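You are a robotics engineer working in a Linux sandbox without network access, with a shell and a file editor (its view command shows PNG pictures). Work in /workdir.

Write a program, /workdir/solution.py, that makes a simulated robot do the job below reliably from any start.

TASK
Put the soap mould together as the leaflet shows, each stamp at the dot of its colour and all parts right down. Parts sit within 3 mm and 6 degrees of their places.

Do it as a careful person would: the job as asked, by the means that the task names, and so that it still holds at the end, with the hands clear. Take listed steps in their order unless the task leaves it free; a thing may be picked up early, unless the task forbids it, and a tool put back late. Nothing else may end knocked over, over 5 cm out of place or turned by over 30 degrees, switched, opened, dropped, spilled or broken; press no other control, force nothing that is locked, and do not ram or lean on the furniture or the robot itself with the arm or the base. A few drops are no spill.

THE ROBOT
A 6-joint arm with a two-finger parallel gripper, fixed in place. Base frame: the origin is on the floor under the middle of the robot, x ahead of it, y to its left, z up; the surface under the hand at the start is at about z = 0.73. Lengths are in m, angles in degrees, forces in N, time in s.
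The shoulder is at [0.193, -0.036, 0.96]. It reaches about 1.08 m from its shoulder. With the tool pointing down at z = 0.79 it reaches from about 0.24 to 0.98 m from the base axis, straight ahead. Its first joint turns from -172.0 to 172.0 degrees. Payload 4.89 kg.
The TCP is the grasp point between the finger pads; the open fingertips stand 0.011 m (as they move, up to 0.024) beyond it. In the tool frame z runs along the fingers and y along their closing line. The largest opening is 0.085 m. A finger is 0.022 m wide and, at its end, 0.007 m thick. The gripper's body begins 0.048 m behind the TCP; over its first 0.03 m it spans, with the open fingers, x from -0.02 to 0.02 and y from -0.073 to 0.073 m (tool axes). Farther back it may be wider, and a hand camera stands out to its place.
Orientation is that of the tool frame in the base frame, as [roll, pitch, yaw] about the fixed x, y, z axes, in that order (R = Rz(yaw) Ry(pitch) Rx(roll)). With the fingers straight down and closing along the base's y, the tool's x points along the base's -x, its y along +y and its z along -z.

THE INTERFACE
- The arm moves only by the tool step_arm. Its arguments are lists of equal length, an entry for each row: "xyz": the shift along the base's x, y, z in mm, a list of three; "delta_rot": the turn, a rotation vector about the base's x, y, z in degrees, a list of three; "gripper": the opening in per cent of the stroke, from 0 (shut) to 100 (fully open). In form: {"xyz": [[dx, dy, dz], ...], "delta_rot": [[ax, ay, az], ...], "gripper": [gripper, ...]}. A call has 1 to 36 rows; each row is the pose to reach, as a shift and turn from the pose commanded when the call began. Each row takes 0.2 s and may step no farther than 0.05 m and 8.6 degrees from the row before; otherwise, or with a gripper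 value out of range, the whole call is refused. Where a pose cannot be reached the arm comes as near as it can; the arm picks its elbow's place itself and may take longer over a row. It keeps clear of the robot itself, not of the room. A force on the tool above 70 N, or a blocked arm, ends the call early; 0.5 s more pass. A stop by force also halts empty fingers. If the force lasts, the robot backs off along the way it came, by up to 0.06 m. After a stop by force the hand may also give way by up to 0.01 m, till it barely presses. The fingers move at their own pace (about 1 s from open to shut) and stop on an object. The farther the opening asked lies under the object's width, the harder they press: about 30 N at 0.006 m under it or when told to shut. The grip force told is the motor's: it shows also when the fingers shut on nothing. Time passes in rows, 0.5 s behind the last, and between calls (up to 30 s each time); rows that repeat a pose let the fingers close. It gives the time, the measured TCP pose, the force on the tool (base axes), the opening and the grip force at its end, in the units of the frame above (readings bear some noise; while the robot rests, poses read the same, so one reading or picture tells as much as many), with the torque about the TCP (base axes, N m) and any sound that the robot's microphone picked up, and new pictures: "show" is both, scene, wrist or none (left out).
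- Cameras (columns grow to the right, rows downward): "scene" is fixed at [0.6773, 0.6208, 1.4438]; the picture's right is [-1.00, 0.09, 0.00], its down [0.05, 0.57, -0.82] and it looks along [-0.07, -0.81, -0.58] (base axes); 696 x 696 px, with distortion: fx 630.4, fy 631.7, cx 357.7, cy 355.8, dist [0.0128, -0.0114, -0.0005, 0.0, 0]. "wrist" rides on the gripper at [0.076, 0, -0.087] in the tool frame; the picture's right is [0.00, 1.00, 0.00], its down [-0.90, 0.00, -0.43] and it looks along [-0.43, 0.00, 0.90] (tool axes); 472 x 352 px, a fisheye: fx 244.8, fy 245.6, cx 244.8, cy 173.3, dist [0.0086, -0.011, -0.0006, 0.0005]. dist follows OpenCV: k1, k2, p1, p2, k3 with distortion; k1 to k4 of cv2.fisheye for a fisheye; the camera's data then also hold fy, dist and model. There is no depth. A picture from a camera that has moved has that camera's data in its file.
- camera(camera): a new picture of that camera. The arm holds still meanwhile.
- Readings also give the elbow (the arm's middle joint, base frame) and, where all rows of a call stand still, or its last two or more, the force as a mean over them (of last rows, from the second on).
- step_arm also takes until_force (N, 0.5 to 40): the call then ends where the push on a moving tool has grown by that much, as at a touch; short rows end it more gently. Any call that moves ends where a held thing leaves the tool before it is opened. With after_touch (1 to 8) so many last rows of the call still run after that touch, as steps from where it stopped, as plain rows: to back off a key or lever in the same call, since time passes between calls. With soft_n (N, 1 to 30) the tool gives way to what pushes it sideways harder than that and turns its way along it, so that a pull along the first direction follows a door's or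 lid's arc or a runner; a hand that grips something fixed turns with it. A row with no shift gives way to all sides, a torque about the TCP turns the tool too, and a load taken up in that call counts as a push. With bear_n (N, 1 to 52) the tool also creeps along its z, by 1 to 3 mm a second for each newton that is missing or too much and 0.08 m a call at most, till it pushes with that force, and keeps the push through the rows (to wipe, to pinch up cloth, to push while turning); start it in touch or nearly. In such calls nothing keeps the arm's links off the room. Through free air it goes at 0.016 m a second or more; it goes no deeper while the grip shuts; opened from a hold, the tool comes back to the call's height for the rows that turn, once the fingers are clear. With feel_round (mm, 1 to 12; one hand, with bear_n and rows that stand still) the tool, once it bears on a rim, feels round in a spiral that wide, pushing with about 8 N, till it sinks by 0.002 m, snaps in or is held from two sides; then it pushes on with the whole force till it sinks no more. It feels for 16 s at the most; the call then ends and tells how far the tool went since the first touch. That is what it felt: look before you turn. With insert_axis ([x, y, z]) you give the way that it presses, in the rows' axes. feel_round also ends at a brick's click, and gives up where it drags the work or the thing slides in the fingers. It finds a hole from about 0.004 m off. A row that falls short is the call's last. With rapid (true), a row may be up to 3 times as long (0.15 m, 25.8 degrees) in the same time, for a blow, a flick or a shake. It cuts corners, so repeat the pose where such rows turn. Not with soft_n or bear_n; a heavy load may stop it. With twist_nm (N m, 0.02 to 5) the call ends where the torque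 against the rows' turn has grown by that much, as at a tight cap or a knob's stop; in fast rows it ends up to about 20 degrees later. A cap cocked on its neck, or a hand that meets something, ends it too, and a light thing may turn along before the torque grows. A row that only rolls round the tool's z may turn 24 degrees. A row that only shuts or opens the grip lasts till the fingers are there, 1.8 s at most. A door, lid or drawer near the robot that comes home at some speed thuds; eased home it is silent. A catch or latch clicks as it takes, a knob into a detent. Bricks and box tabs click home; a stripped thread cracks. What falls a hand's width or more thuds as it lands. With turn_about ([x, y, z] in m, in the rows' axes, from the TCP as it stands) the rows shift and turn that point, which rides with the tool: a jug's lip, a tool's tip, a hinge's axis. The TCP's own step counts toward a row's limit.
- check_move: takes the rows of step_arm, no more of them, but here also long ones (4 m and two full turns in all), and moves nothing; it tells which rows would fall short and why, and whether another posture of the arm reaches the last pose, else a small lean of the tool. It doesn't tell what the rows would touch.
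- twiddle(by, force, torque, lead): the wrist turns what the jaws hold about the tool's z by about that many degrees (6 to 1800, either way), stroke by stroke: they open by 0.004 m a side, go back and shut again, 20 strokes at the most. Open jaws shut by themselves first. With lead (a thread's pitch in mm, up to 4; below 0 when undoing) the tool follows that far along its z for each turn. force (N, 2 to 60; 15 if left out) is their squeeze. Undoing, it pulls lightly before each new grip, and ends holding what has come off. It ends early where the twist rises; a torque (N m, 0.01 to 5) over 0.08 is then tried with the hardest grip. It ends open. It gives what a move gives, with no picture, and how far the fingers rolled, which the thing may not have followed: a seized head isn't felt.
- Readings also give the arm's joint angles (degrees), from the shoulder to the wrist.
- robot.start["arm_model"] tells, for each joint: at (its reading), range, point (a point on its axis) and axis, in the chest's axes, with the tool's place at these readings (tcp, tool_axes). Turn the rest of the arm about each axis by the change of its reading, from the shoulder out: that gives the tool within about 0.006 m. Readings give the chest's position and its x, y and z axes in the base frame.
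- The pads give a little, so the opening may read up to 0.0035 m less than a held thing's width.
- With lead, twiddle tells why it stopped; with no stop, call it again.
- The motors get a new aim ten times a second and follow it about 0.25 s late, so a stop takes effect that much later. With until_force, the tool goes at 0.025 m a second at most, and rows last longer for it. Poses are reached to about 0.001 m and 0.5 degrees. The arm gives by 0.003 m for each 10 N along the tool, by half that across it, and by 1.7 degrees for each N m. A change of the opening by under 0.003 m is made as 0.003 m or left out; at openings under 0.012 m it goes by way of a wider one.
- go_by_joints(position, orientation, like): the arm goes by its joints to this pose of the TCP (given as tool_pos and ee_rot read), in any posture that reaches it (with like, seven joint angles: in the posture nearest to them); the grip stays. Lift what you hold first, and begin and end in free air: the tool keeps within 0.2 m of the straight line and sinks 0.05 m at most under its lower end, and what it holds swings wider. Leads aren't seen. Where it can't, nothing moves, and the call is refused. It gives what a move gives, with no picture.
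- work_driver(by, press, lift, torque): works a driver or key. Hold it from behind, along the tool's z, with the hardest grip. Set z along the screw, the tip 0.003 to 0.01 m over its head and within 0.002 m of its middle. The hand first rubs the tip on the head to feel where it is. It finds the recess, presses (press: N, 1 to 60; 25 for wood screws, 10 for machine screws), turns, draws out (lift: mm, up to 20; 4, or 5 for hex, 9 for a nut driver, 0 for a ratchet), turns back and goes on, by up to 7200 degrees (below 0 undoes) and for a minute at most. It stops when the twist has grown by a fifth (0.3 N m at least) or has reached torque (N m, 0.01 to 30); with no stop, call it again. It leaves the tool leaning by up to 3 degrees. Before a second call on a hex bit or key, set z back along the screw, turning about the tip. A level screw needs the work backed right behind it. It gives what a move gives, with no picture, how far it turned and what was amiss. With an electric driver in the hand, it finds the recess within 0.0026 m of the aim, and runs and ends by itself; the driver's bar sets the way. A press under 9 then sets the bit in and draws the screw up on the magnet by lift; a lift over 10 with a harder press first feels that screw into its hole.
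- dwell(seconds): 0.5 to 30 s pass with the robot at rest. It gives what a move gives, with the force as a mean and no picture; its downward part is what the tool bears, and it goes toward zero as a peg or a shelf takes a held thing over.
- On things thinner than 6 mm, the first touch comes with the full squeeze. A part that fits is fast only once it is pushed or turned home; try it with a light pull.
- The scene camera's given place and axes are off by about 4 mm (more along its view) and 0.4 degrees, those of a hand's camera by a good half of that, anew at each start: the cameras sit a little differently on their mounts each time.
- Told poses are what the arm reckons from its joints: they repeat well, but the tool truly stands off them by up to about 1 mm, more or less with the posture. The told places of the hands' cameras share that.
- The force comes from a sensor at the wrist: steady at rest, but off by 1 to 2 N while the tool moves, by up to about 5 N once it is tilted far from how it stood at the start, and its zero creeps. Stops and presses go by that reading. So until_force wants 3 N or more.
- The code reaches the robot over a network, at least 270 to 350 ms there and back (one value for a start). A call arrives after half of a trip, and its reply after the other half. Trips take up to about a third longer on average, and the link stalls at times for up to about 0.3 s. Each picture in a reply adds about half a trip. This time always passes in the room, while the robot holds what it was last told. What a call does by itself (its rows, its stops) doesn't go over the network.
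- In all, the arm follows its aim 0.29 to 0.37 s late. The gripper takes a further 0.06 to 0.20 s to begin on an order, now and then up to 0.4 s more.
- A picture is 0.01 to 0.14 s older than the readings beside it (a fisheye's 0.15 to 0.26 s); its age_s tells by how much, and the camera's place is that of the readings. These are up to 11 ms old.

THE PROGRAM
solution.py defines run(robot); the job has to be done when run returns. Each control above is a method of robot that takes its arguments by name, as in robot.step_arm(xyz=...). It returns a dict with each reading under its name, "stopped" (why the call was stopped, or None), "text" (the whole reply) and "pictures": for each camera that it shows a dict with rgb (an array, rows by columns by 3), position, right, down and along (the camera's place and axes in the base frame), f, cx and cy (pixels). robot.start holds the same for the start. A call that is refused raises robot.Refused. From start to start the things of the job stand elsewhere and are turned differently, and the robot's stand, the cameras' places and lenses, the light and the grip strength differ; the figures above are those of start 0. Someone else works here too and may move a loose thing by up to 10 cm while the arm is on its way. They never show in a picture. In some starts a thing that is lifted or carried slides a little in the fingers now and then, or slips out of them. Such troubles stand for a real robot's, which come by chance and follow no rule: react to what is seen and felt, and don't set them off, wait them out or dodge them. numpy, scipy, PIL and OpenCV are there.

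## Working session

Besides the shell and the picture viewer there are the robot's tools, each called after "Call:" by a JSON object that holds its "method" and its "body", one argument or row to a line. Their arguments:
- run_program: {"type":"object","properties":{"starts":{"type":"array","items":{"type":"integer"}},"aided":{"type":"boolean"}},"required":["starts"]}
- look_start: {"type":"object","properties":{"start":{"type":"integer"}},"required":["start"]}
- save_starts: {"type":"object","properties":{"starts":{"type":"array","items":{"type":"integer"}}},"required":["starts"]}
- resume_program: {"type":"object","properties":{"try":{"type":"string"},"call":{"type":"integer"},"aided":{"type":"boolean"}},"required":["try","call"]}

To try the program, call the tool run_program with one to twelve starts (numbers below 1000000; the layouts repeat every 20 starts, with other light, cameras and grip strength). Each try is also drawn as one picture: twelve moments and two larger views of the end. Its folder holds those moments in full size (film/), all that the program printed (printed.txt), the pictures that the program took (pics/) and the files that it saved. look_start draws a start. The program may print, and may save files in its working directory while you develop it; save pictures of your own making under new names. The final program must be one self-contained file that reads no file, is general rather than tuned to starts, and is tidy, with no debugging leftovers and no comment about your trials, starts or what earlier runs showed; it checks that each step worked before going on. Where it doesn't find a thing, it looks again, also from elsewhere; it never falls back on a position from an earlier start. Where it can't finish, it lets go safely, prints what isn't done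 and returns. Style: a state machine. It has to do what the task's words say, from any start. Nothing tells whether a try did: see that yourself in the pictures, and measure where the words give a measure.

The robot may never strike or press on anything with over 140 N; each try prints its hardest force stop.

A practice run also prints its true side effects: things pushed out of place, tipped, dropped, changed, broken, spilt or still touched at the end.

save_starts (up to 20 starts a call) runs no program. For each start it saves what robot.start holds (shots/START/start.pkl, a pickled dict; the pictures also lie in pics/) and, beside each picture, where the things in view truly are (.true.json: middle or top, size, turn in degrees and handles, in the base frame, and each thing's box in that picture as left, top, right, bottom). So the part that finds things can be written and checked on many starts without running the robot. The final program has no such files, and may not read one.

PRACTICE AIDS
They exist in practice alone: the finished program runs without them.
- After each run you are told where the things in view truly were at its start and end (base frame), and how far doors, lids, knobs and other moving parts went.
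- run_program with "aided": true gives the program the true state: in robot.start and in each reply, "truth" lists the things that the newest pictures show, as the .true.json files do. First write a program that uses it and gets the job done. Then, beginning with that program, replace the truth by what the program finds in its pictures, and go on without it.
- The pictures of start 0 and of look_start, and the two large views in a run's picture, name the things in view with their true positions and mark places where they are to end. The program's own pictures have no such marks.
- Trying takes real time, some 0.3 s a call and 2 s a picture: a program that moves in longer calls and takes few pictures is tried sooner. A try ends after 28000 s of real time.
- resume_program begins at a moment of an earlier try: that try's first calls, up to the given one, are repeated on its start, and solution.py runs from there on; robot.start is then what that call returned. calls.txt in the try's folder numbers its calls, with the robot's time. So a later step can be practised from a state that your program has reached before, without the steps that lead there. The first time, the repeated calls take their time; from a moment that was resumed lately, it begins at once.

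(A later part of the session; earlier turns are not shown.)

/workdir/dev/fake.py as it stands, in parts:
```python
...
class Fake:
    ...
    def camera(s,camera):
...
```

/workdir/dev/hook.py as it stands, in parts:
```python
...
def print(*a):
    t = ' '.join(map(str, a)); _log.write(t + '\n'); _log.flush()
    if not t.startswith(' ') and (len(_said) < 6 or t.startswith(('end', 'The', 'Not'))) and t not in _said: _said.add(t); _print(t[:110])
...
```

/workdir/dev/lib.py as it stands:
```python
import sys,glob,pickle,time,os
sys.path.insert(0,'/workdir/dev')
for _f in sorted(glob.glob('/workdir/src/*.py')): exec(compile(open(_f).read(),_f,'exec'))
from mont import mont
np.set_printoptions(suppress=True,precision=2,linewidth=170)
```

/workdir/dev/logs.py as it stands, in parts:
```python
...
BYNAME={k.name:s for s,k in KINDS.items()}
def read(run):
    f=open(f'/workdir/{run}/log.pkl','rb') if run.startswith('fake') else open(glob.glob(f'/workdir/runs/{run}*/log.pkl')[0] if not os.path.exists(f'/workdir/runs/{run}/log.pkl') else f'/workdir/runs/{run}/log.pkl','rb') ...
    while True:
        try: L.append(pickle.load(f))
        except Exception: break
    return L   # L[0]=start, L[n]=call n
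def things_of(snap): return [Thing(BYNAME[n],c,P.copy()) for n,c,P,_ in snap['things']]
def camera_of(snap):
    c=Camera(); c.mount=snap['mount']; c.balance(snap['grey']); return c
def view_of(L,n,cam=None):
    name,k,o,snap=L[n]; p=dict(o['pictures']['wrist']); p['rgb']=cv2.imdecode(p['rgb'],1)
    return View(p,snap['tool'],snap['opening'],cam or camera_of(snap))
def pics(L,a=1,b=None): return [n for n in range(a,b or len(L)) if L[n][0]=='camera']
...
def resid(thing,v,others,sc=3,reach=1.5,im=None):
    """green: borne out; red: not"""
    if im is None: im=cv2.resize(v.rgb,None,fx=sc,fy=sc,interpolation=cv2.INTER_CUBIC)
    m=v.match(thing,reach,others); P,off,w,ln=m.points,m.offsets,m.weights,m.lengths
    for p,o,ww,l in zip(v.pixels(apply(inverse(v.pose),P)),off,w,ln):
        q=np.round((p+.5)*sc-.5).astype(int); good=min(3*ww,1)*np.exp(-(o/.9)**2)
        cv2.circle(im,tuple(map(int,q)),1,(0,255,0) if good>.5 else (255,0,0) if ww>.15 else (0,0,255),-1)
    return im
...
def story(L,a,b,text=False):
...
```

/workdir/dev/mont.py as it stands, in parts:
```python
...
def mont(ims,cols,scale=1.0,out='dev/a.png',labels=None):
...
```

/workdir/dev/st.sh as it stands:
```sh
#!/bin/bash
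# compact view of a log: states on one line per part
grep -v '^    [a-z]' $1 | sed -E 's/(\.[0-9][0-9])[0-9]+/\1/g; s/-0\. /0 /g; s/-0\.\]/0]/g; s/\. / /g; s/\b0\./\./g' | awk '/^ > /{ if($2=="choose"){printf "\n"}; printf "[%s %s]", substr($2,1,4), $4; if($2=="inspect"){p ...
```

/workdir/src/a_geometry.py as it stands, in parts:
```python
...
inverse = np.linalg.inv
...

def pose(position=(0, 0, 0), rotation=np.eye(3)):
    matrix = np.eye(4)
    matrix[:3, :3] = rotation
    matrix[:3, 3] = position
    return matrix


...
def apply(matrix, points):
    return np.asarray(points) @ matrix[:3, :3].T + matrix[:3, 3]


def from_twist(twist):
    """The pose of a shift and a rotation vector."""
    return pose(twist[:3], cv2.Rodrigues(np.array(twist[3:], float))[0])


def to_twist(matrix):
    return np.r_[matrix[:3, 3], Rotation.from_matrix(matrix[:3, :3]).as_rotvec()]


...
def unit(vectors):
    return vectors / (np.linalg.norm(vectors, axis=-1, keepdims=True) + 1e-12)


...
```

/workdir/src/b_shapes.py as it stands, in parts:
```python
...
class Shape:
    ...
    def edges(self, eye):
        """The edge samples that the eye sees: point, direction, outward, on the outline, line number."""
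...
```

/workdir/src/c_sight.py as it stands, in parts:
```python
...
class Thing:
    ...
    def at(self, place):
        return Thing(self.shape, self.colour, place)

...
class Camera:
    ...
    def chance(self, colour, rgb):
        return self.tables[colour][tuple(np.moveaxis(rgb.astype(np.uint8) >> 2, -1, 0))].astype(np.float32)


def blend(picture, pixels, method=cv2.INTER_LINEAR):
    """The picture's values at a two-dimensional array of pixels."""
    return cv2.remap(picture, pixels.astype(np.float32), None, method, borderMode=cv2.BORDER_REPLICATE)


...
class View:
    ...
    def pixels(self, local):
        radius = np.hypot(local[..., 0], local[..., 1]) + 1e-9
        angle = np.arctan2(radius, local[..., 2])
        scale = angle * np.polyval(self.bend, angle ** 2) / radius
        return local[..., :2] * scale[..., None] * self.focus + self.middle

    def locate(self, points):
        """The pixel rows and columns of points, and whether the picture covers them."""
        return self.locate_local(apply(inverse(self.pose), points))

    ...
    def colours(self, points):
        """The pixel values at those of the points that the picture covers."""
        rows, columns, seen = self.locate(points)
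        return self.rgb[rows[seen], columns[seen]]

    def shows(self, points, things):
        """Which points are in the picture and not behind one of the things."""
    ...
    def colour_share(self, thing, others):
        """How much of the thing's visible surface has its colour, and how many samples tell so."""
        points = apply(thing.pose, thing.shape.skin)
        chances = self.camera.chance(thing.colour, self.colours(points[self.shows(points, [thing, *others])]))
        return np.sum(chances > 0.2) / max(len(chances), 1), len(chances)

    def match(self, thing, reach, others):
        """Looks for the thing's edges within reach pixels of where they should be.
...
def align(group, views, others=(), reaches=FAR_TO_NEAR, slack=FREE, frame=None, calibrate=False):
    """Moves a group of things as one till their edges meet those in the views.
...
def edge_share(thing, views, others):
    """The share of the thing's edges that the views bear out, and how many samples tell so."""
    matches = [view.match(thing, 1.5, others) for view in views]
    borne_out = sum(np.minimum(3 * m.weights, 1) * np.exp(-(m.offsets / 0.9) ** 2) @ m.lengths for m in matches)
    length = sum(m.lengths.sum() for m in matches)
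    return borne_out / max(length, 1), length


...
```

View /workdir/dev/a.png

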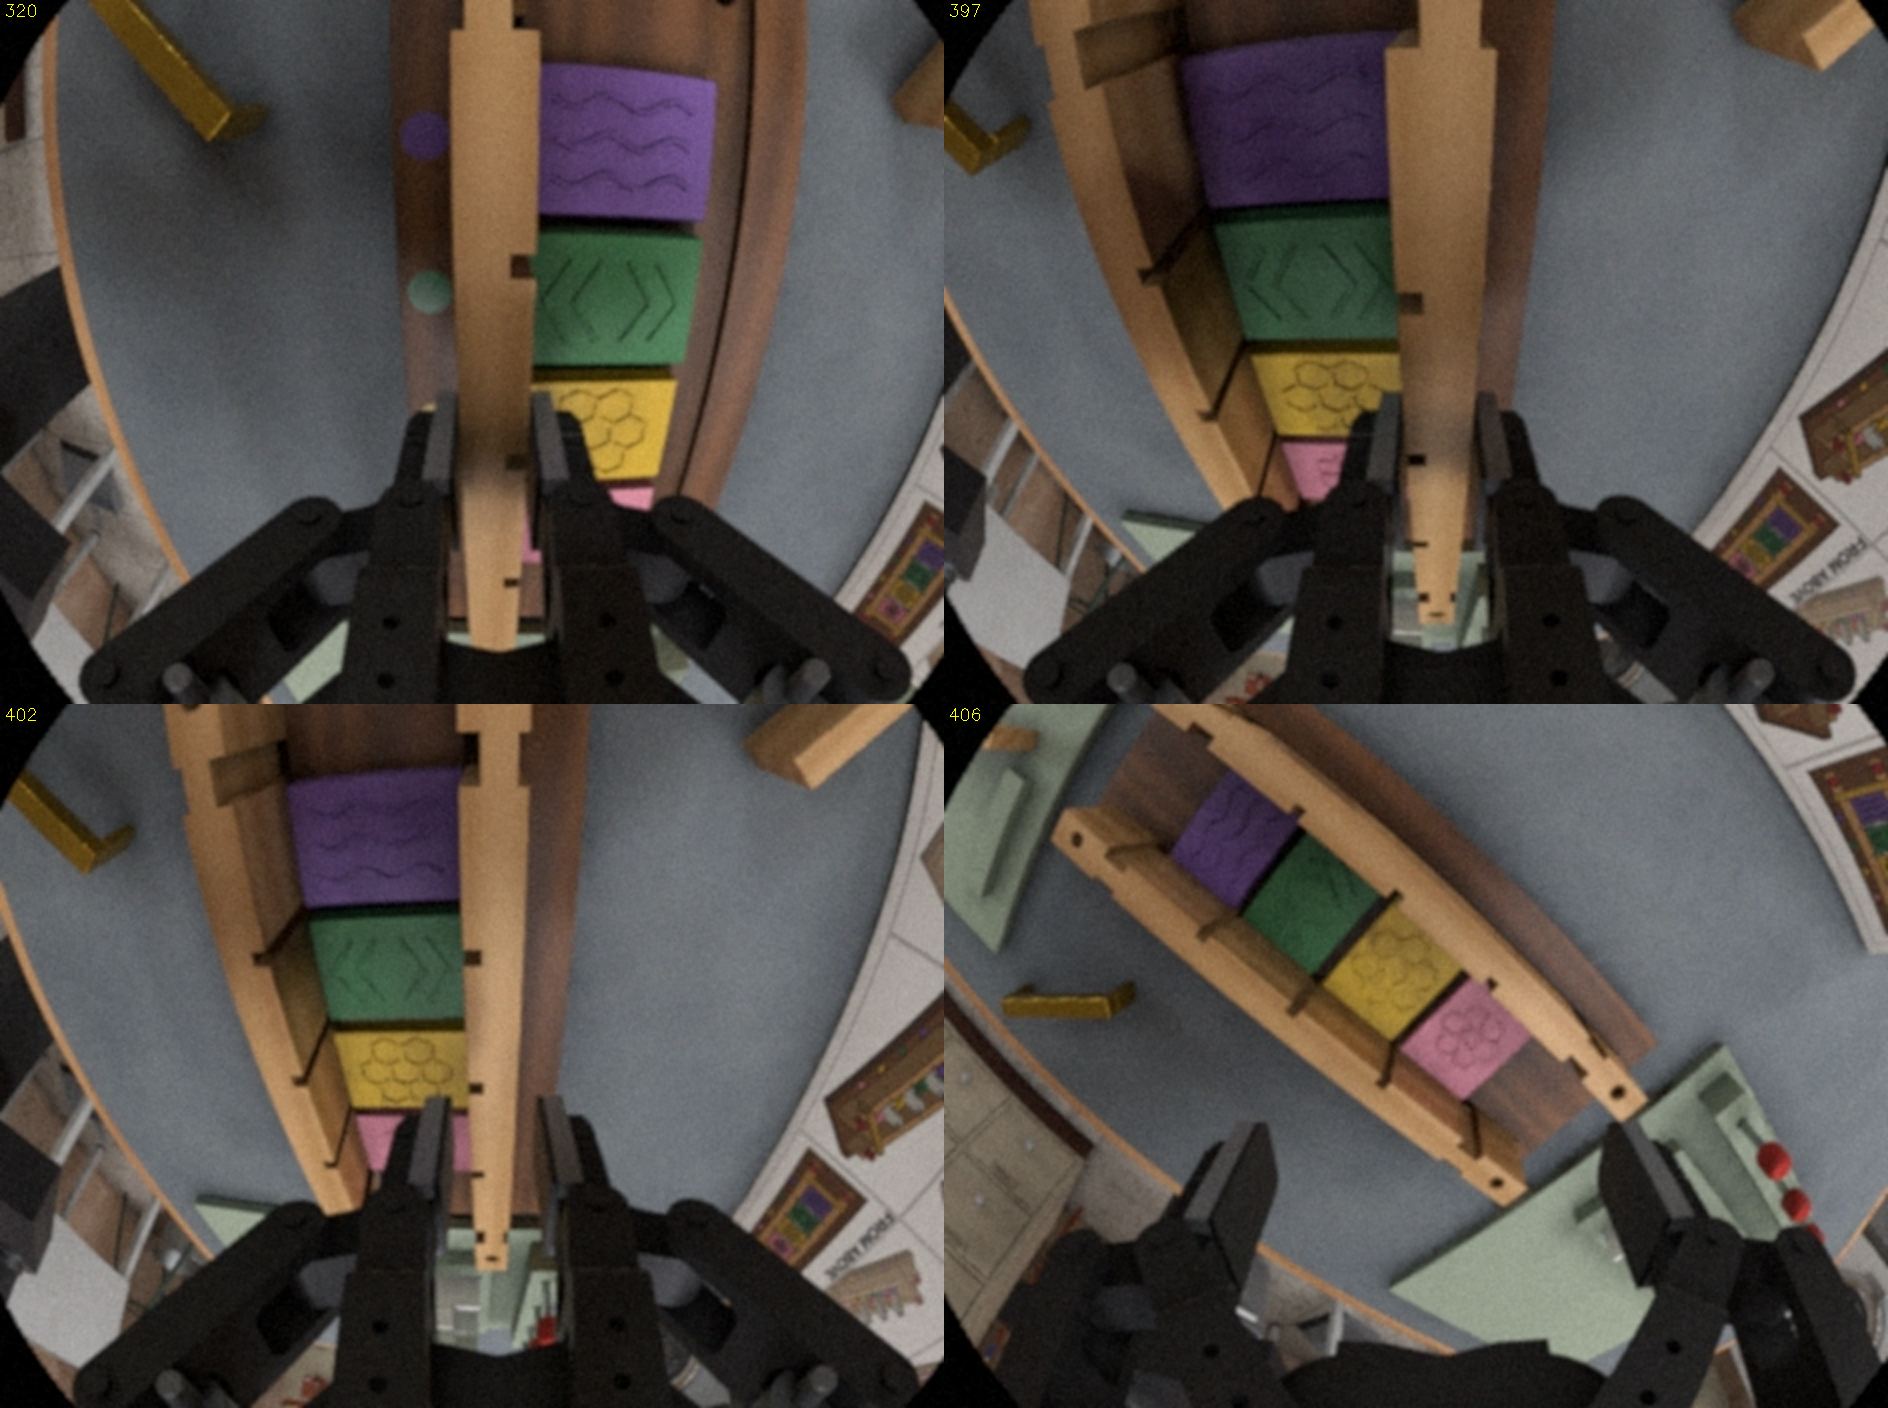

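```bash
cd /workdir && dev/st.sh runs/012_start4/log.txt 3000 | sed -E 's/ bed \.[0-9]+ [0-9]+ \[[^]]*\]//g' | cut -c1-750
```

```text
[find 0] bed .79[cali 2] cal [.75 .58 .71] 1.0 [ 2.26 -2.4 -2.62] [90 93 97.][surv 8] found 2 17
[choo 33] costs [2.45 2.39 2.42 2.2 ][insp 33]pink s inspect .78 [ 269.1 -550.4 748.9] [-.02 .02 1 ] plan 2.2 seat lean [2 .][pick 37] grip 42.0 42.1 [ .77 -.19 1.24 .32 -.86 .29][lift 45][carr 47] held .78 91 [ .12 -.11 .34][inse 50] held .86 91 [ .04 .01 -.02] held .63 90 [-.02 .02 -.11] in [-.34 -.5 .1 .03 .03 .06][veri 57] verify [.86 .11] .85
[choo 62] costs [2.45 2.39 2.42][insp 62]green s inspect .83 [ 420.8 -460.6 748.5] [-.01 .01 1 ] plan 2.4 seat lean [1 .][pick 66] grip 54.0 54.1 [-.36 .42 -.22 .23 -.33 -.22][lift 74][carr 76] held .82 105 [-.04 -.13 .28][inse 79] held .74 104 [ .11 -.05 .08] held .72 104 [-.12 -.04 .01] in [ .58 .08 -.07 .02 .16 .21][veri 86] verify [.63 .7 ] .78
[choo 91] costs [3.44 2.42][insp 91]yellow s inspect .84 [ 437.1 -529 748.7] [-.01 .01 1 ] plan 2.4 seat lean [1 .][pick 95] grip 54.0 54.1 [ .36 -.16 .35 .07 -.46 -.14][lift 102][carr 104] held .73 105 [-.12 -.11 .17][inse 107] held .56 105 [ .12 -.14 .24] SLID .94 [ .15 .15 .52 .01 -.61 0 ] held .94 104 [ .16 .01 -.05] in [ .77 -.24 -.34 -.11 .03 .06][veri 114] verify [.22 .43] .95
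[choo 119] costs [3.44][insp 119]purple s inspect .83 [ 338.4 -682.3 742.5] [-.09 -.29 .95] plan 3.6 seat lean [17 .][pick 123] grip 54.0 54.1 [-.32 -.17 -.57 -.4 -.41 -.2 ][lift 130][carr 132] held .69 110 [-.21 .01 -.09][inse 135] held .34 115 [ .09 -.08 .15] SLID .91 [ .3 .11 .77 .04 -1.3 .05] held .6 114 [.18 0 .08] SLID .9 [-.59 .14 .28 .12 -.08 .03] in [-.75 .47 -1.07 -.02 .21 .06][veri 142] verify [.69 .3 ] .86
[choo 147] costs [.47 2.24][insp 147]long w inspect .81 [ 880 -116.3 763.8] [0 .01 1 ] plan .5 seat lean [0 .][pick 151] grip 16.0 16.1 [ .56 .67 -.75 .17 .04 -.19][lift 158][carr 160] held .83 121 [-.04 -.12 .56][inse 163] held .9 120 [ .06 .04 -.04] held .91 120 [.16 .04 .02] in [-.88 .08 -.9 .13 .15 -.24][veri 170] verify [.68 .72] .44
[choo 175] costs [2.24][insp 175]long w inspect .06 [1000.6 -50.2 761.9] [-.23 -.71 .66] inspect: the long wall is not where it was[reco 179][surv 180] found 2 17
[choo 200] costs [5.54][insp 200]long w inspect .4 [1003.5 -61.2 753.3] [.01 .01 1 ] plan 4.0 seat lean [31 30.][pick 204] pick: the long wall is not where it was[reco 210][surv 211] found 2 17
[choo 232] costs [3.7][insp 232]long w inspect .36 [1003.9 -60.7 752.3] [0 .01 1 ] plan 4.2 seat lean [30 30.][pick 236] grip 16.0 16.1 [ .22 .04 -.18 -.03 .26 -.32][lift 243][carr 245] held .77 94 [-.34 .2 .48][inse 248] held .74 90 [ .35 -.01 0 ] held .71 90 [ .13 -.06 -.03] in [ .02 .44 1.57 -.06 -.05 -.02] FELT [ 4.42 .54 .64 .11 -.84 -1.01][veri 256] verify [3.52 1.14] .51 verify: the long wall does not sit right[reco 261][surv 261] found 2 17
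[choo 281] costs [-99.57][insp 281]long w inspect .37 [ 669.3 -463.3 772 ] [-.02 -.01 1 ] plan .7 seat lean [1 .][pick 285] grip 16.0 16.1 [ .06 .66 -.3 .16 -.38 .09][lift 291][carr 293] held .86 128 [-.13 -.04 .24][inse 296] held .87 130 [ .03 -.03 .01] held .81 124 [ .06 -.11 .04] in [-.16 -.44 3.14 .17 -.18 .23] FELT [ .04 .57 -.43 -1.61 -.79 .23][veri 304] verify [1.3 .57] .4
[choo 309] costs [2.25 2.24 2.25 2.24][insp 309]pin  inspect .67 [ 538.5 -656 778 ] [-.01 -.01 1 ] plan 2.2 seat lean [1 .][pick 313] grip 16.8 16.9 [ .15 -.53 .49 0 -.37 .01][lift 321][carr 323] held .39 27 [-.11 .09 0 ] SLID .77 [ .19 -.11 .83 .1 1.11 -.01][inse 325] held .65 39 [ .06 -.12 0 ] held .75 39 [-.02 .11 0 ] in [-.07 .48 -1.9 .2 .24 .38][veri 332] verify [1.41 .17] .7
[choo 336] costs [2.25 2.25 2.24][insp 336]pin  inspect .64 [ 461.3 -733.6 777.5] [ .04 -.02 1 ] plan 2.2 seat lean [3 .][pick 340] grip 16.8 16.9 [-.07 .68 -1.02 -.34 -.14 -.09][lift 346][carr 348] held .77 31 [ .17 -.11 0 ][inse 350] held .67 42 [-.12 .03 0 ] held .77 41 [-.21 .15 0 ] in [-.43 -.17 -1.28 -.07 .06 .12][veri 357] verify [1.23 .64] .68
[choo 361] costs [2.25 2.25][insp 361]pin  inspect .72 [ 500 -695.8 778.7] [.06 0 1 ] plan 2.3 seat lean [3 .][pick 365] grip 16.8 16.9 [-.1 .13 -.96 .06 -.05 0 ][lift 371][carr 373] held .44 30 [ .1 -.1 0 ] SLID .91 [ .44 .13 .47 -.09 -.87 -.01][inse 375] held .67 42 [-.06 .08 0 ] held .94 42 [ .12 -.13 0 ] in [ .1 .8 53.21 -.26 .17 -.3 ] FELT [-1.07 1.95 52.11 -.36 .08 -.9 ] insert: the pin stopped 52 mm short of its seat[reco 381][carr 382] held .46 42 [-.06 .23 .01] SLID .88 [-.08 -.08 -1.31 .23 -.67 0 ][inse 384] held .95 44 [ .24 -.04 0 ] held .93 43 [-.06 .12 .01] in [ 1.75 .27 53.22 -.07 -.29 .15] FELT [ .82 1.17 51.63 .43 .1 -.06] insert: the pin stopped 52 mm short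 of its seat[reco 390][surv 391] seat purple stamp [1.28 .51] .91 s
[choo 467] costs [ 2.59 11.87][insp 467]pin  inspect .58 [ 576.7 -618.6 777.6] [.03 .01 1 ] plan 2.5 seat lean [2 .][pick 471] grip 16.8 17.2 [-.12 .35 -.04 1.06 -.18 .03][lift 478][carr 480] held .84 31 [.12 .13 0 ][inse 482] held .44 40 [ .12 -.12 0 ] SLID .81 [ .45 -.03 .42 -.24 -1.17 -.02] held .68 40 [-.14 -.12 0 ] in [-.15 -.02 .05 .05 .21 -.05][veri 489] verify [.43 .69] .72
[choo 493] costs [12.03][insp 493]pin  inspect .51 [861 -91 747.4] [.4 .91 .13] inspect: no way to take the pin[reco 497][surv 498] seat long wall [1.06 2.26] .64 found 2 17
[choo 518] costs [inf][insp 518]pin  inspect .57 [860.9 -89.6 747.3] [.4 .91 .14] inspect: no way to take the pin[reco 522][surv 522] found 2 17
[choo 542] costs [inf][insp 542]pin  inspect .55 [861.7 -89.8 746.6] [.4 .9 .16] plan 12.2 seat lean [21 60.][pick 546] grip 16.8 16.9 [-.88 -.19 .01 -.18 .78 -.18][lift 553][carr 555] held .7 29 [-.04 .01 .01][inse 557] held .53 30 [.12 .03 .07] held .51 30 [.02 .03 .06] SLID .68 [ 1.08 .06 -.89 -.01 .64 .02] in [ .02 -.03 55.59 .03 .11 .03] FELT [ 1.72 -17.43 9.67 -8.05 .45 .6 ] insert: the pin stopped 9 mm short of its seat[reco 563][surv 564] survey: the pin slipped out of the fingers[reco 569][surv 569] seat long wall None .59 seat long wall [1.37 1.93] .76 found 2 17
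[choo 590] costs [24.88][insp 590]pin  inspect .26 [ 324.2 -564.5 772.8] [-.13 .49 -.86] inspect: the pin is not where it was[reco 594][surv 594] seat yellow stamp [1.97 .32] .97 seat pink stamp [1.93 .67] .86 seat long wall [1.35 1.71] .67 found 2 17
[choo 614] costs [inf][insp 614]pin  inspect .14 [ 337.7 -557.4 765.6] [ .71 .36 -.61] inspect: the pin is not where it was[reco 618][surv 619] seat long wall None .57 seat long wall [1.07 2.97] .84 found 2 17
[choo 639] costs [inf][insp 639]pin  inspect .11 [ 334.6 -559.3 765.1] [ .7 .35 -.62] inspect: the pin is not where it was[reco 643][surv 643] seat long wall None .59 seat long wall [3.09 1.61] .75 the long wall does not sit right found 2 17
[choo 663] costs [-99.48][insp 663]long w inspect .54 [ 650.8 -379.4 769.6] [ 0 -.01 1 ] plan .9 seat lean [0 .][pick 667] grip 16.0 16.4 [-.1 -.33 -.37 .19 .15 -.02][lift 673][carr 675] held .76 108 [.15 .08 .28][inse 678] held .88 111 [-.11 -.07 -.02] held .86 111 [ .09 0 -.01] in [ .19 .32 2.72 .19 .05 -.04] FELT [-.7 -.33 -.66 .78 1.85 .25][veri 686] verify [.66 .29] .44
[choo 691] costs [8.79][insp 691]pin  inspect .17 [ 307 -587.6 744.2] [.18 .94 .3 ] inspect: the pin is not where it was[reco 695][surv 695] seat long wall None .56 found 2 17
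[choo 715] costs [9.75][insp 715]pin  inspect .2 [ 309.5 -587.5 743.2] [.18 .93 .32] inspect: the pin is not where it was[reco 719][surv 719] seat long wall None .59 seat long wall [1.64 1.38] .82 found 2 17
[choo 739] costs [9.57][insp 739]pin  inspect .54 [ 339.7 -596.7 746.3] [.51 .85 .15] plan 9.0 seat lean [51 30.][pick 743] grip 16.8 16.9 [-.6 .74 -.08 .31 .43 .4 ][lift 750][carr 752] held .54 25 [.07 0 .02] SLID .83 [-.43 .1 1.53 0 1.64 0 ][inse 754] held .7 24 [-.15 .02 -.02] held .57 28 [ .1 -.02 .01] SLID .87 [-.65 -.03 1.63 .01 1.32 0 ] in [-.39 -.57 51.16 -.18 .09 .19] FELT [1.89 .27 7.04 .03 .27 .15] insert: the pin stopped 7 mm short of its seat[reco 760][surv 761] survey: the pin slipped out of the fingers[reco 764][surv 764] seat yellow stamp [1.23 .83] .97 seat long wall None .57 found 2 17
[choo 785] costs [inf][insp 785]pin  inspect .42 [ 451.2 -624.5 747.3] [ .41 -.59 .69] inspect: no way to take the pin[reco 789][surv 789] found 2 16
[choo 809] choose: no pin is in sight[reco 809][surv 809] seat purple stamp [1.64 .82] .92 seat green stamp [1.26 .82] .83 seat long wall None .59 found 2 16
[choo 829] choose: no pin is in sight[reco 829][surv 829] seat purple stamp [1.66 .38] .87 seat green stamp [1.22 .44] .83 seat pink stamp [1.26 .45] .85 seat long wall None .55 found 2 17
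[choo 849] costs [inf][insp 849]pin  inspect .54 [ 450.9 -631.4 759.1] [-.72 .65 .24] inspect: no way to take the pin[reco 853][surv 853] seat green stamp [1.37 .51] .84 seat long wall None .61 seat long wall [1.93 4.63] .78 found 2 17
[choo 873] costs [inf][insp 873]pin  inspect .48 [ 451 -631.4 759.1] [-.76 .61 .23] inspect: no way to take the pin[reco 877][surv 877] seat purple stamp [1.22 .22] .9 seat long wall [1.67 .95] .67 found 2 17
[choo 897] costs [inf][insp 897]pin  inspect .49 [ 450.8 -632 759.7] [-.76 .62 .19] inspect: no way to take the pin[reco 901][surv 901] seat long wall None .6 seat long wall [1.75 3.79] .75 found 2 17
[choo 921] costs [inf][insp 921]pin  inspect .48 [ 450.8 -631.9 759.2] [-.76 .62 .2 ] inspect: no way to take the pin[reco 925][surv 925] seat purple stamp [1.98 .24] .88 seat green stamp [1.88 .33] .86 seat yellow stamp [1.32 .3 ] .97 seat pink stamp [1.49 .32] .85 found 2 16
[choo 945] choose: no pin is in sight[reco 945][surv 945] seat long wall None .66 seat long wall None .72 found 2 16
[choo 965] choose: no pin is in sight[reco 965][surv 965] seat purple stamp [1.28 .53] .91 found 2 17
[choo 985] costs [inf][insp 985]pin  inspect .44 [ 450.8 -629.2 756.7] [-.58 .72 .39] inspect: no way to take the pin[give 989] Not done: pin, short wall, short wall, divider, divider, divider, yoke, yoke end calls 989 pics 420 t 2066 cpu 190 loose 8
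```

```bash
cd /workdir && dev/st.sh runs/012_start5/log.txt 3000 | sed -E 's/ bed \.[0-9]+ [0-9]+ \[[^]]*\]//g' | cut -c1-650
```

```text
[find 0] bed .75[cali 2] cal [.73 .61 .68] 1.0 [ .84 0 -1.52] [103 107 111.][surv 8] found 2 17
[choo 32] costs [2.39 2.16 4.09 2.47][insp 32]green s inspect .83 [ 402.8 -446.4 739.6] [0 .16 .99] plan 2.2 seat lean [9 .][pick 36] grip 42.0 42.0 [-.21 .57 -.07 .17 .28 -.23][lift 44][carr 46] held .83 59 [ .1 .03 -.08][inse 49] held .81 68 [-.2 -.02 -.05] held .88 69 [-.28 .05 -.2 ] in [ .02 -.26 .59 -.18 .45 .13][veri 56] verify [.47 .26] .84
[choo 61] costs [2.39 6.3 2.47][insp 61]purple s inspect .69 [ 409.2 -627.8 748.9] [-.02 .01 1 ] plan 2.4 seat lean [2 .][pick 65] grip 54.0 54.0 [ .25 .33 -.18 .26 -.77 -.01][lift 74][carr 76] held .56 105 [ .03 .2 -.29] SLID .85 [ .05 -.02 .63 -.03 -.08 -.03] carry: the purple stamp slipped out of the fingers[reco 78][surv 78] seat green stamp None .11 the green stamp does not sit right found 2 16
[choo 99] costs [-96.41 6.58 2.42][insp 99]purple s inspect .85 [ 721.5 -418.1 768 ] [ .01 0 1 ] plan 6.0 table lean [1 .][pick 103] grip 54.0 54.0 [.06 .11 .64 .1 .36 .11][lift 109][carr 111] held .14 105 [-.06 .3 -.49] SLID .91 [-1.56 .02 .83 -.06 -1.54 .08][inse 114] held .82 104 [ .14 -.01 .03] held .86 104 [-.01 .02 -.04] in [ .93 .17 -.77 .05 -.28 .16][veri 121] verify [.43 .35] .9
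[choo 126] costs [2.84 2.35][insp 126]pink s inspect .78 [ 351.8 -547.5 748.8] [0 0 1.] plan 2.3 seat lean [0 .][pick 130] grip 54.0 54.0 [-.63 -.05 -1.63 .2 -.2 -.1 ][lift 137][carr 139] held .22 106 [-.04 .08 -.08] SLID .97 [ 0 .01 1.23 -.04 .14 .08][inse 142] held .87 104 [-.19 .06 -.06] held .6 104 [-.03 .02 -.04] in [ .81 -.05 -.83 -.14 -.36 .05][veri 149] verify [.49 .58] .78
[choo 154] costs [6.61][insp 154]yellow s inspect .93 [ 519.7 -454.1 737.2] [-.01 0 1 ] plan 6.1 seat lean [1 .][pick 158] grip 54.0 54.0 [-.36 .36 -.61 -.11 .36 -.35][lift 166][carr 168] held .77 67 [-.18 -.06 .26][inse 171] held .45 64 [ .23 -.22 .13] SLID .85 [ .09 .12 .87 .08 -2.35 -.26] held .89 66 [ .1 -.01 -.07] in [ .01 .39 .82 -.2 -.1 -.09][veri 178] verify [.43 .2 ] .96
[choo 183] choose: no green stamp is in sight[reco 183][surv 183] found 2 17
[choo 203] costs [-97.17][insp 203]green s inspect .75 [ 720.7 -416.2 753.5] [0 .01 1 ] plan 2.7 seat lean [0 .][pick 207] grip 54.0 54.0 [-.09 -.33 -.61 .25 -.22 -.13][lift 215][carr 217] held .5 71 [ 0 .05 -.01] SLID .75 [-.13 .03 -.41 -.02 2.24 -.02][inse 220] held .92 84 [-.02 -.02 .12] held .27 83 [-.11 -.12 .23] SLID .92 [ .07 -.07 1.22 .07 -.84 -.03] in [ .01 -.1 -2.26 -.13 .18 .3 ][veri 227] verify [.72 .59] .78
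[choo 232] costs [1.21 4.12][insp 232]long w inspect .79 [ 917.1 -166.6 764.3] [ 0 0 1.] plan 1.2 seat lean [0 .][pick 236] grip 16.0 15.9 [-.27 .04 .1 .06 .01 -.18][lift 242][carr 244] held .81 115 [.53 .27 .26][inse 247] held .83 116 [-.24 -.08 -.06] held .86 116 [-.01 -.06 -.02] in [ .38 -.18 2.75 -.52 -.29 .26] FELT [-.01 -.28 -.47 2.07 -1.67 .19][veri 255] verify [.93 .24] .46
[choo 260] costs [2.73][insp 260]long w inspect .77 [1012.9 -216.7 763.8] [0 .01 1 ] plan 2.9 seat lean [15 15.][pick 264] grip 16.0 15.9 [ .01 .16 -.92 -.11 -.26 -.26][lift 272] lift: the long wall slipped out of the fingers[reco 273][surv 274] seat long wall [1.08 2.1 ] .79 found 2 17
[choo 295] costs [2.81][insp 295]long w inspect .83 [1012.6 -216.3 764.1] [0 0 1.] plan 2.7 seat lean [15 15.][pick 299] grip 16.0 15.9 [ .56 -.64 -.51 .26 -.32 .23][lift 305][carr 307] held .69 142 [.18 .46 .18][inse 310] held .78 140 [-.13 .02 .08] held .86 140 [-.01 -.18 .07] in [-.07 -.29 1.81 -.3 -.12 .25] FELT [-.52 -.63 -2 -.79 .77 -.26][veri 318] verify [.74 .55] .68
[choo 323] costs [2.25 2.24 2.24 2.24][insp 323]pin  inspect .65 [ 574.5 -690.9 777.6] [-.01 -.01 1 ] plan 2.2 seat lean [1 .][pick 327] grip 16.8 16.8 [ .18 .76 -.19 -.12 .25 -.08][lift 335][carr 337] held .33 23 [-.02 .01 0 ] SLID .82 [ .92 -.04 -.03 -.01 .47 0 ][inse 339] held .56 35 [ .29 -.14 .01] SLID .76 [-.62 .22 -.47 -.19 -.46 0 ] held .69 35 [.05 .01 0 ] in [-.71 .31 -.7 -.01 .35 -.25][veri 346] verify [1.25 .12] .71
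[choo 350] costs [2.25 2.24 2.24][insp 350]pin  inspect .69 [ 535.4 -730.6 778.5] [.06 0 1 ] plan 2.2 seat lean [3 .][pick 354] grip 16.8 16.8 [-.4 .55 .59 -.01 .09 .1 ][lift 360][carr 362] held .95 32 [ .34 -.15 0 ][inse 364] held .73 42 [-.22 .16 0 ] held .87 42 [-.05 -.03 0 ] in [ .02 -.19 -.68 .02 .09 -.32][veri 371] verify [.71 .69] .72
[choo 375] costs [2.27 2.24][insp 375]pin  inspect .7 [ 497.2 -768.8 778 ] [.05 0 1 ] plan 2.3 seat lean [3 .][pick 379] grip 16.8 16.8 [-.64 -.04 .26 -.11 -.05 .28][lift 385][carr 387] held .96 31 [ .15 0 0 ][inse 389] held .69 44 [-.03 .01 0 ] held .8 44 [-.01 -.03 0 ] in [ .16 .62 51.76 .12 -.05 .01] FELT [-.83 1.81 50.16 -.08 -.25 -.99] insert: the pin stopped 50 mm short of its seat[reco 395][carr 396] held .55 44 [-.11 .22 0 ] SLID .84 [-.39 -.16 -1.71 .18 .59 -.02][inse 398] held .89 44 [ .12 .02 0 ] held .83 44 [ .14 .01 0 ] in [-.03 -.64 -1.93 -.29 .05 -.36][veri 405] verify [1.25 .71] .61
[choo 409] costs [2.27][insp 409]pin  inspect .68 [ 611.9 -654.2 778.5] [.05 .01 1 ] plan 2.3 seat lean [3 .][pick 413] grip 16.8 16.8 [ .2 .72 -.39 .34 -.18 .33][lift 419][carr 421] held .9 27 [-.01 -.02 0 ][inse 423] held .82 36 [ .31 -.16 0 ] held .74 37 [-.12 .06 0 ] in [ .38 .88 53.1 .12 -.08 -.08] FELT [ .04 2.28 51.61 -.18 .12 1.32] insert: the pin stopped 52 mm short of its seat[reco 429][carr 430] held .57 37 [.08 .06 0 ] SLID .81 [-.33 .07 -1.04 .01 .03 0 ][inse 432] held .71 42 [-.15 .07 .01] held .81 42 [ .05 -.09 0 ] in [ 1.05 -.11 52.15 -.28 -.45 .17] FELT [ .98 1.1 50.65 .32 -.25 -.33] insert: the pin stopped 51 mm short of its
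[choo 628] choose: no pin is in sight[reco 628][surv 628] seat pink stamp [1.33 .37] .81 found 2 16
[choo 648] choose: no pin is in sight[reco 648][surv 648] found 2 16
[choo 668] choose: no pin is in sight[reco 668][surv 668] seat yellow stamp [1.31 .18] .98 seat long wall None .57 found 2 16
[choo 688] choose: no pin is in sight[give 688] Not done: pin, short wall, short wall, divider, divider, divider, yoke, yoke end calls 688 pics 283 t 1349 cpu 110 loose 7
```

```bash
cd /workdir && cat > /tmp/a.py <<'E'
exec(open('/workdir/dev/logs.py').read())
for run in ['012_start1','012_start4','012_start5']:
    L=read(run); print(run); last=None;t0=None
    for n in range(2,len(L)-2):
        name,k,o,s=L[n]
        if name!='step_arm': continue
        if s['held'] is not None and last is not None and last[3]['held'] is None: t0=last[2]['clock']; n0=n
        if s['held'] is not None and o['opening']*1000<s['opening']-1.5 and k['gripper'][0]==last[1]['gripper'][0]:
            p=[r for r in s['things'] if r[3]][0]
            print(n,s['state'],p[0],'since grip',round(o['clock']-t0,1),'calls',n-n0,'rows',len(k['xyz']),np.round(k['xyz'][-1]),'moved',(np.array(o['tool_pos'])*1000-s['tool'][:3,3]).round(),'z',round(o['tool_pos'][2]*1000),'op',s['opening'],round(o['opening']*1000,1),'gf',last[2]['gripper_force'],'held z',apply(s['held'],BYNAME[p[0]].centre)[[0,2]].round(1),(o['stopped'] or '')[:60],[l for l in o['text'].splitlines() if 'sound' in l or 'heard' in l])
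        last=L[n]
    print('forces',sorted({(round(L[n][2]['opening']*1000),round(L[n][1]['gripper'][0]*.85),round(L[n][2]['gripper_force'])) for n in range(2,len(L)-2) if L[n][0]=='step_arm' and L[n][3]['state']=='lift'}))
E
python3 /tmp/a.py | cut -c1-350
```

```text
012_start1
297 lift pin since grip 2.3 calls 0 rows 7 [-0. -1. 35.] moved [ 0.  0. 30.] z 853 op 17.3 9.7 gf 15.2 held z [ 0.2 45.3] stopped in row 7: the held thing left the tool; the commande []
470 survey pin since grip 125.5 calls 60 rows 9 [203. -46. -36.] moved [ 96. -59. -15.] z 950 op 16.299999999999997 9.2 gf 15.2 held z [-0.8 40.2] stopped in row 4: the held thing left the tool; the commande ['heard: thud']
916 survey divider since grip 211.7 calls 109 rows 10 [261. -37. -10.] moved [262. -36. -10.] z 957 op 3.9 0.0 gf 20.0 held z [ 0.6 17.2] stopped in row 10: the held thing left the tool; the command ['heard: thud']
952 carry divider since grip 7.7 calls 3 rows 12 [224. 243.  -7.] moved [162. 151.  -1.] z 877 op 3.9 0.0 gf 20.3 held z [ 6.9 21.2] stopped in row 8: the held thing left the tool; the commande []
forces [(4, 0, 20), (10, 9, 0), (12, 4, 19), (12, 4, 20), (16, 8, 19), (16, 8, 20), (16, 8, 21), (17, 9, 16), (17, 9, 17), (17, 9, 18), (17, 9, 19), (17, 9, 20), (42, 34, 23), (54, 46, 23)]
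012_start4
446 survey pin since grip 173.8 calls 74 rows 7 [  91. -150.   39.] moved [  90. -149.   39.] z 959 op 16.9 8.8 gf 28.6 held z [ 0.8 45.3] stopped in row 7: the held thing left the tool; the commande ['heard: thud']
569 survey pin since grip 40.2 calls 15 rows 11 [278. 143.   4.] moved [109.  36.   1.] z 963 op 16.400000000000002 9.1 gf 40.9 held z [-25.   36.8] stopped in row 4: the held thing left the tool; the commande ['heard: thud']
764 survey pin since grip 44.7 calls 13 rows 8 [219.  82.   4.] moved [220.  82.   4.] z 936 op 16.9 9.1 gf 26.7 held z [-7.8 49.7] stopped in row 8: the held thing left the tool; the commande ['heard: thud']
forces [(16, 8, 28), (16, 8, 29), (16, 8, 30), (16, 8, 34), (17, 9, 25), (17, 9, 26), (17, 9, 27), (17, 9, 28), (17, 9, 30), (42, 34, 40), (54, 46, 40)]
012_start5
78 carry stamp since grip 7.8 calls 3 rows 15 [346. 243. -11.] moved [339. 233.  -3.] z 853 op 54.0 46.0 gf 27.9 held z [ 0.  21.4] stopped in row 15: the held thing left the tool; the command []
273 lift long wall since grip 1.9 calls 0 rows 4 [-0.  0. 18.] moved [ 0. -0. 18.] z 814 op 15.9 8.0 gf 21.8 held z [24.2 39.5] stopped in row 4: the held thing left the tool; the commande []
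607 survey pin since grip 354.6 calls 187 rows 10 [-126.  163.  -46.] moved [-54.  53. -23.] z 938 op 16.8 8.0 gf 21.8 held z [ 5.5 51.1] stopped in row 6: the held thing left the tool; the commande ['heard: thud']
forces [(8, 8, 0), (16, 8, 20), (16, 8, 21), (16, 8, 24), (17, 9, 18), (17, 9, 19), (17, 9, 22), (17, 9, 23), (17, 9, 24), (42, 34, 28), (42, 34, 29), (54, 46, 28), (54, 46, 29)]
```

```bash
cd /workdir && cat > /tmp/a.py <<'E'
exec(open('/workdir/dev/logs.py').read())
L=read('012_start1')
ims=[]
for a,b in ((204,209),(589,594),(770,775)):
    ns=pics(L,a,b+1); story(L,ns[0],ns[0]+1)
    for n in ns[:2]:
        v=view_of(L,n); T=things_of(L[n][3]); p=[t for t,r in zip(T,L[n][3]['things']) if r[3]][0]; oth=[t for t in T if t is not p]
        print(n,p.name,v.colour_share(p,oth),edge_share(p,[v],oth))
        im=resid(p,v,oth,sc=1.5)
        pts=apply(p.pose,p.shape.skin); pts=pts[v.shows(pts,T)]; ch=v.camera.chance(p.colour,v.colours(pts)); r,c,_=v.locate(pts)
        for y,x,h in zip(r,c,ch):
            if h<.2: im[int(y*1.5):int(y*1.5)+2,int(x*1.5):int(x*1.5)+2]=(0,255,255)
        ims.append(im)
mont(ims,2)
E
python3 /tmp/a.py | cut -c1-250
```

```text
205 veri pic est [ 674.3 -332.9  769.1] tilt 0.2 yaw -135 | true-est [-0.3 -0.1 -0.1] tilt 0 yaw -135.0
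205 long wall (np.float64(0.8), 110) (np.float64(0.47666702079617135), np.float64(183.80587638230656))
209 long wall (np.float64(0.556745182012848), 467) (np.float64(0.7905038721685143), np.float64(290.9796236211531))
590 veri pic est [ 628.4 -429.4  769.6] tilt 0.1 yaw 45 | true-est [-0.4  0.4  2.4] tilt 0 yaw 44.0
590 short wall (np.float64(0.8333333333333334), 48) (np.float64(0.420402161096908), np.float64(60.42748354896872))
594 short wall (np.float64(0.452991452991453), 234) (np.float64(0.8246333939784247), np.float64(57.788692907449146))
771 veri pic est [ 665.7 -391.8  779.9] tilt 0.4 yaw -135 | true-est [-0.7 -0.2  0.1] tilt 0 yaw -135.0
771 divider (np.float64(0.6), 45) (np.float64(0.7923824037469189), np.float64(56.8756674397518))
775 divider (np.float64(0.15846994535519127), 183) (np.float64(0.694053751389263), np.float64(47.809162688585424))
```

View /workdir/dev/a.png

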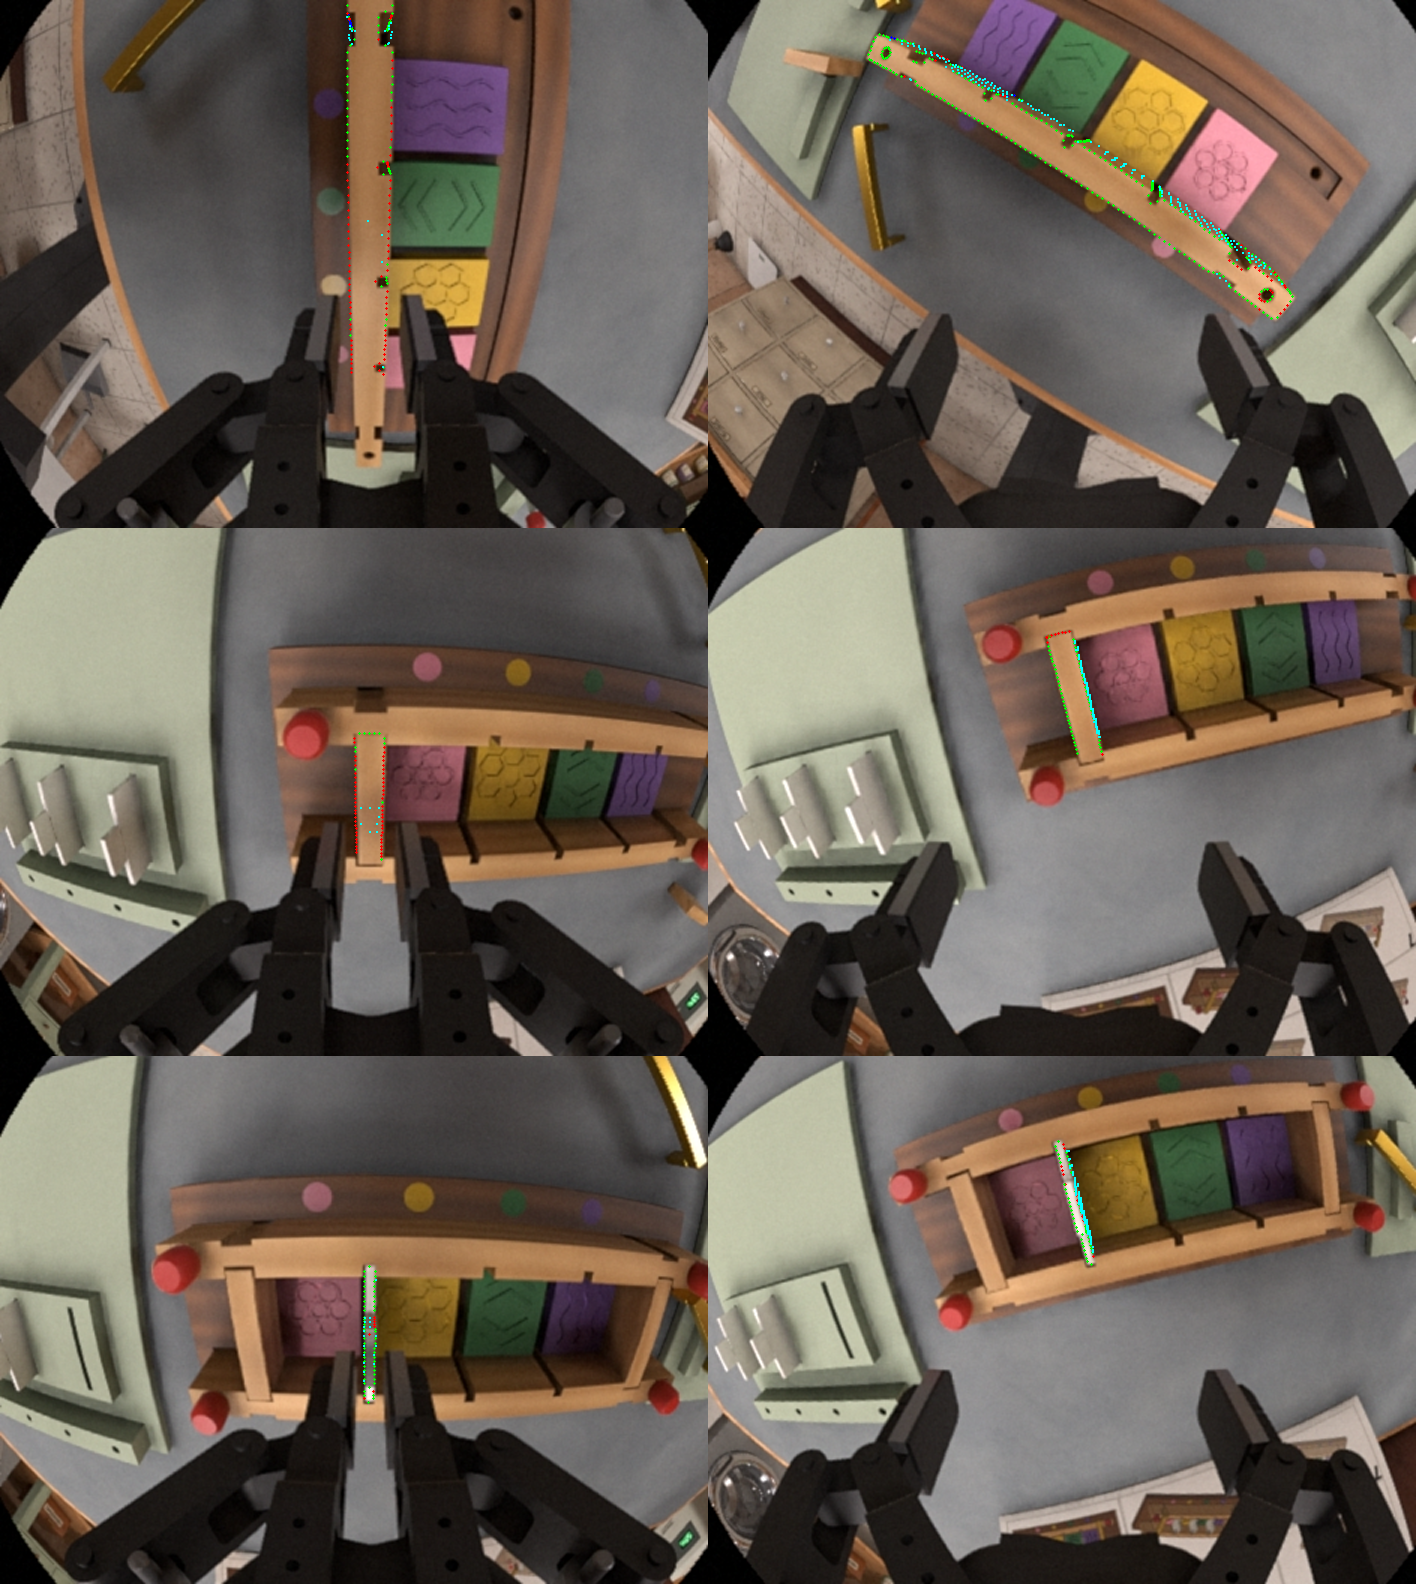

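```bash
cd /workdir && cat > /tmp/a.py <<'E'
exec(open('/workdir/dev/logs.py').read())
def sets(L):
    out=[];cur=[]
    for n in range(1,len(L)-1):
        s=L[n][3]
        if s['state']=='inspect' and L[n][0]=='camera': cur.append(n)
        if s['state']=='pick' and L[n][0]=='camera': cur.append(n)
        if s['state'] not in('inspect','pick'):
            if len(cur)==4: out.append(cur)
            cur=[]
    return out
def told_of(p): return pose(np.array(p['position'])*1000,Rotation.from_matrix(np.array([p[k] for k in ("right","down","along")]).T).as_matrix())
for run in ['012_start0','012_start1','012_start4','012_start5']:
    L=read(run); cam=camera_of(L[50][3])
    E=np.array([inverse(L[n][3]['tool'])@told_of(L[n][2]['pictures']['wrist']) for n in pics(L)])
    eye=pose(E[:,:3,3].mean(0),Rotation.from_matrix(E[:,:3,:3]).mean().as_matrix())
    res={}
    for ns in sets(L)[:7]:
        sn=L[ns[-1]+1][3]; T=things_of(sn); p=[t for t,r in zip(T,sn['things']) if r[3]][0]; oth=[t for t in T if t is not p]
        for mode in ('told','tool','mean','gamma'):
            V=[view_of(L,n,cam) for n in ns]
            for v,n in zip(V,ns):
                t2=L[n][3]['tool']@eye
                if mode=='tool': v.told=t2
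                if mode=='mean': v.told=v.told@from_twist(to_twist(inverse(v.told)@t2)/2)
            q=p.at(p.pose); align([q],V,oth,(3,2,1.5,1.5))
            if mode=='gamma':
                for v in V:
                    m=v.match(q,1.5,oth); e=q.shape.edges(apply(inverse(q.pose),v.pose[:3,3])); ol=e[3][m.rows]
                    px=v.pixels(apply(inverse(v.pose),m.points)); d=unit(v.pixels(apply(inverse(v.pose),m.points+.05*unit(m.pull)))-px)
                    g=lambda k: blend(v.rgb.astype('f4'),(px+k*d)[None]).mean(-1)[0]
                    c=np.log(g(-2.5)/g(2.5)); ok=(m.weights>.5)&ol
                    res.setdefault('g',[]).extend(zip(c[ok],m.offsets[ok]))
            else: res.setdefault(mode,[]).append(edge_share(q,V,oth)[0])
    g=np.array(res.pop('g')); print(run,{k:round(np.mean(v),3) for k,v in res.items()},[ (lo,len(g[(g[:,0]>lo)&(g[:,0]<lo+.4)]),round(np.median(g[(g[:,0]>lo)&(g[:,0]<lo+.4),1]),2)) for lo in (-1.2,-.8,-.4,0,.4,.8)])
E
python3 /tmp/a.py 2>&1| cut -c1-450 | sed 's/np.float64//g'
```

```text
012_start0 {'told': (0.749), 'tool': (0.728), 'mean': (0.745)} [(-1.2, 11, (-0.09)), (-0.8, 131, (-0.2)), (-0.4, 505, (-0.24)), (0, 973, (-0.12)), (0.4, 806, (-0.08)), (0.8, 153, (-0.08))]
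012_start1 {'told': (0.85), 'tool': (0.834), 'mean': (0.849)} [(-1.2, 53, (-0.1)), (-0.8, 306, (-0.13)), (-0.4, 609, (-0.02)), (0, 1125, (-0.1)), (0.4, 850, (-0.04)), (0.8, 423, (0.04))]
012_start4 {'told': (0.771), 'tool': (0.787), 'mean': (0.788)} [(-1.2, 58, (-0.38)), (-0.8, 202, (-0.06)), (-0.4, 562, (-0.05)), (0, 1138, (-0.09)), (0.4, 855, (-0.05)), (0.8, 176, (0.01))]
012_start5 {'told': (0.856), 'tool': (0.83), 'mean': (0.848)} [(-1.2, 31, (-0.51)), (-0.8, 189, (-0.28)), (-0.4, 473, (-0.15)), (0, 963, (-0.17)), (0.4, 722, (-0.1)), (0.8, 315, (-0.02))]
```

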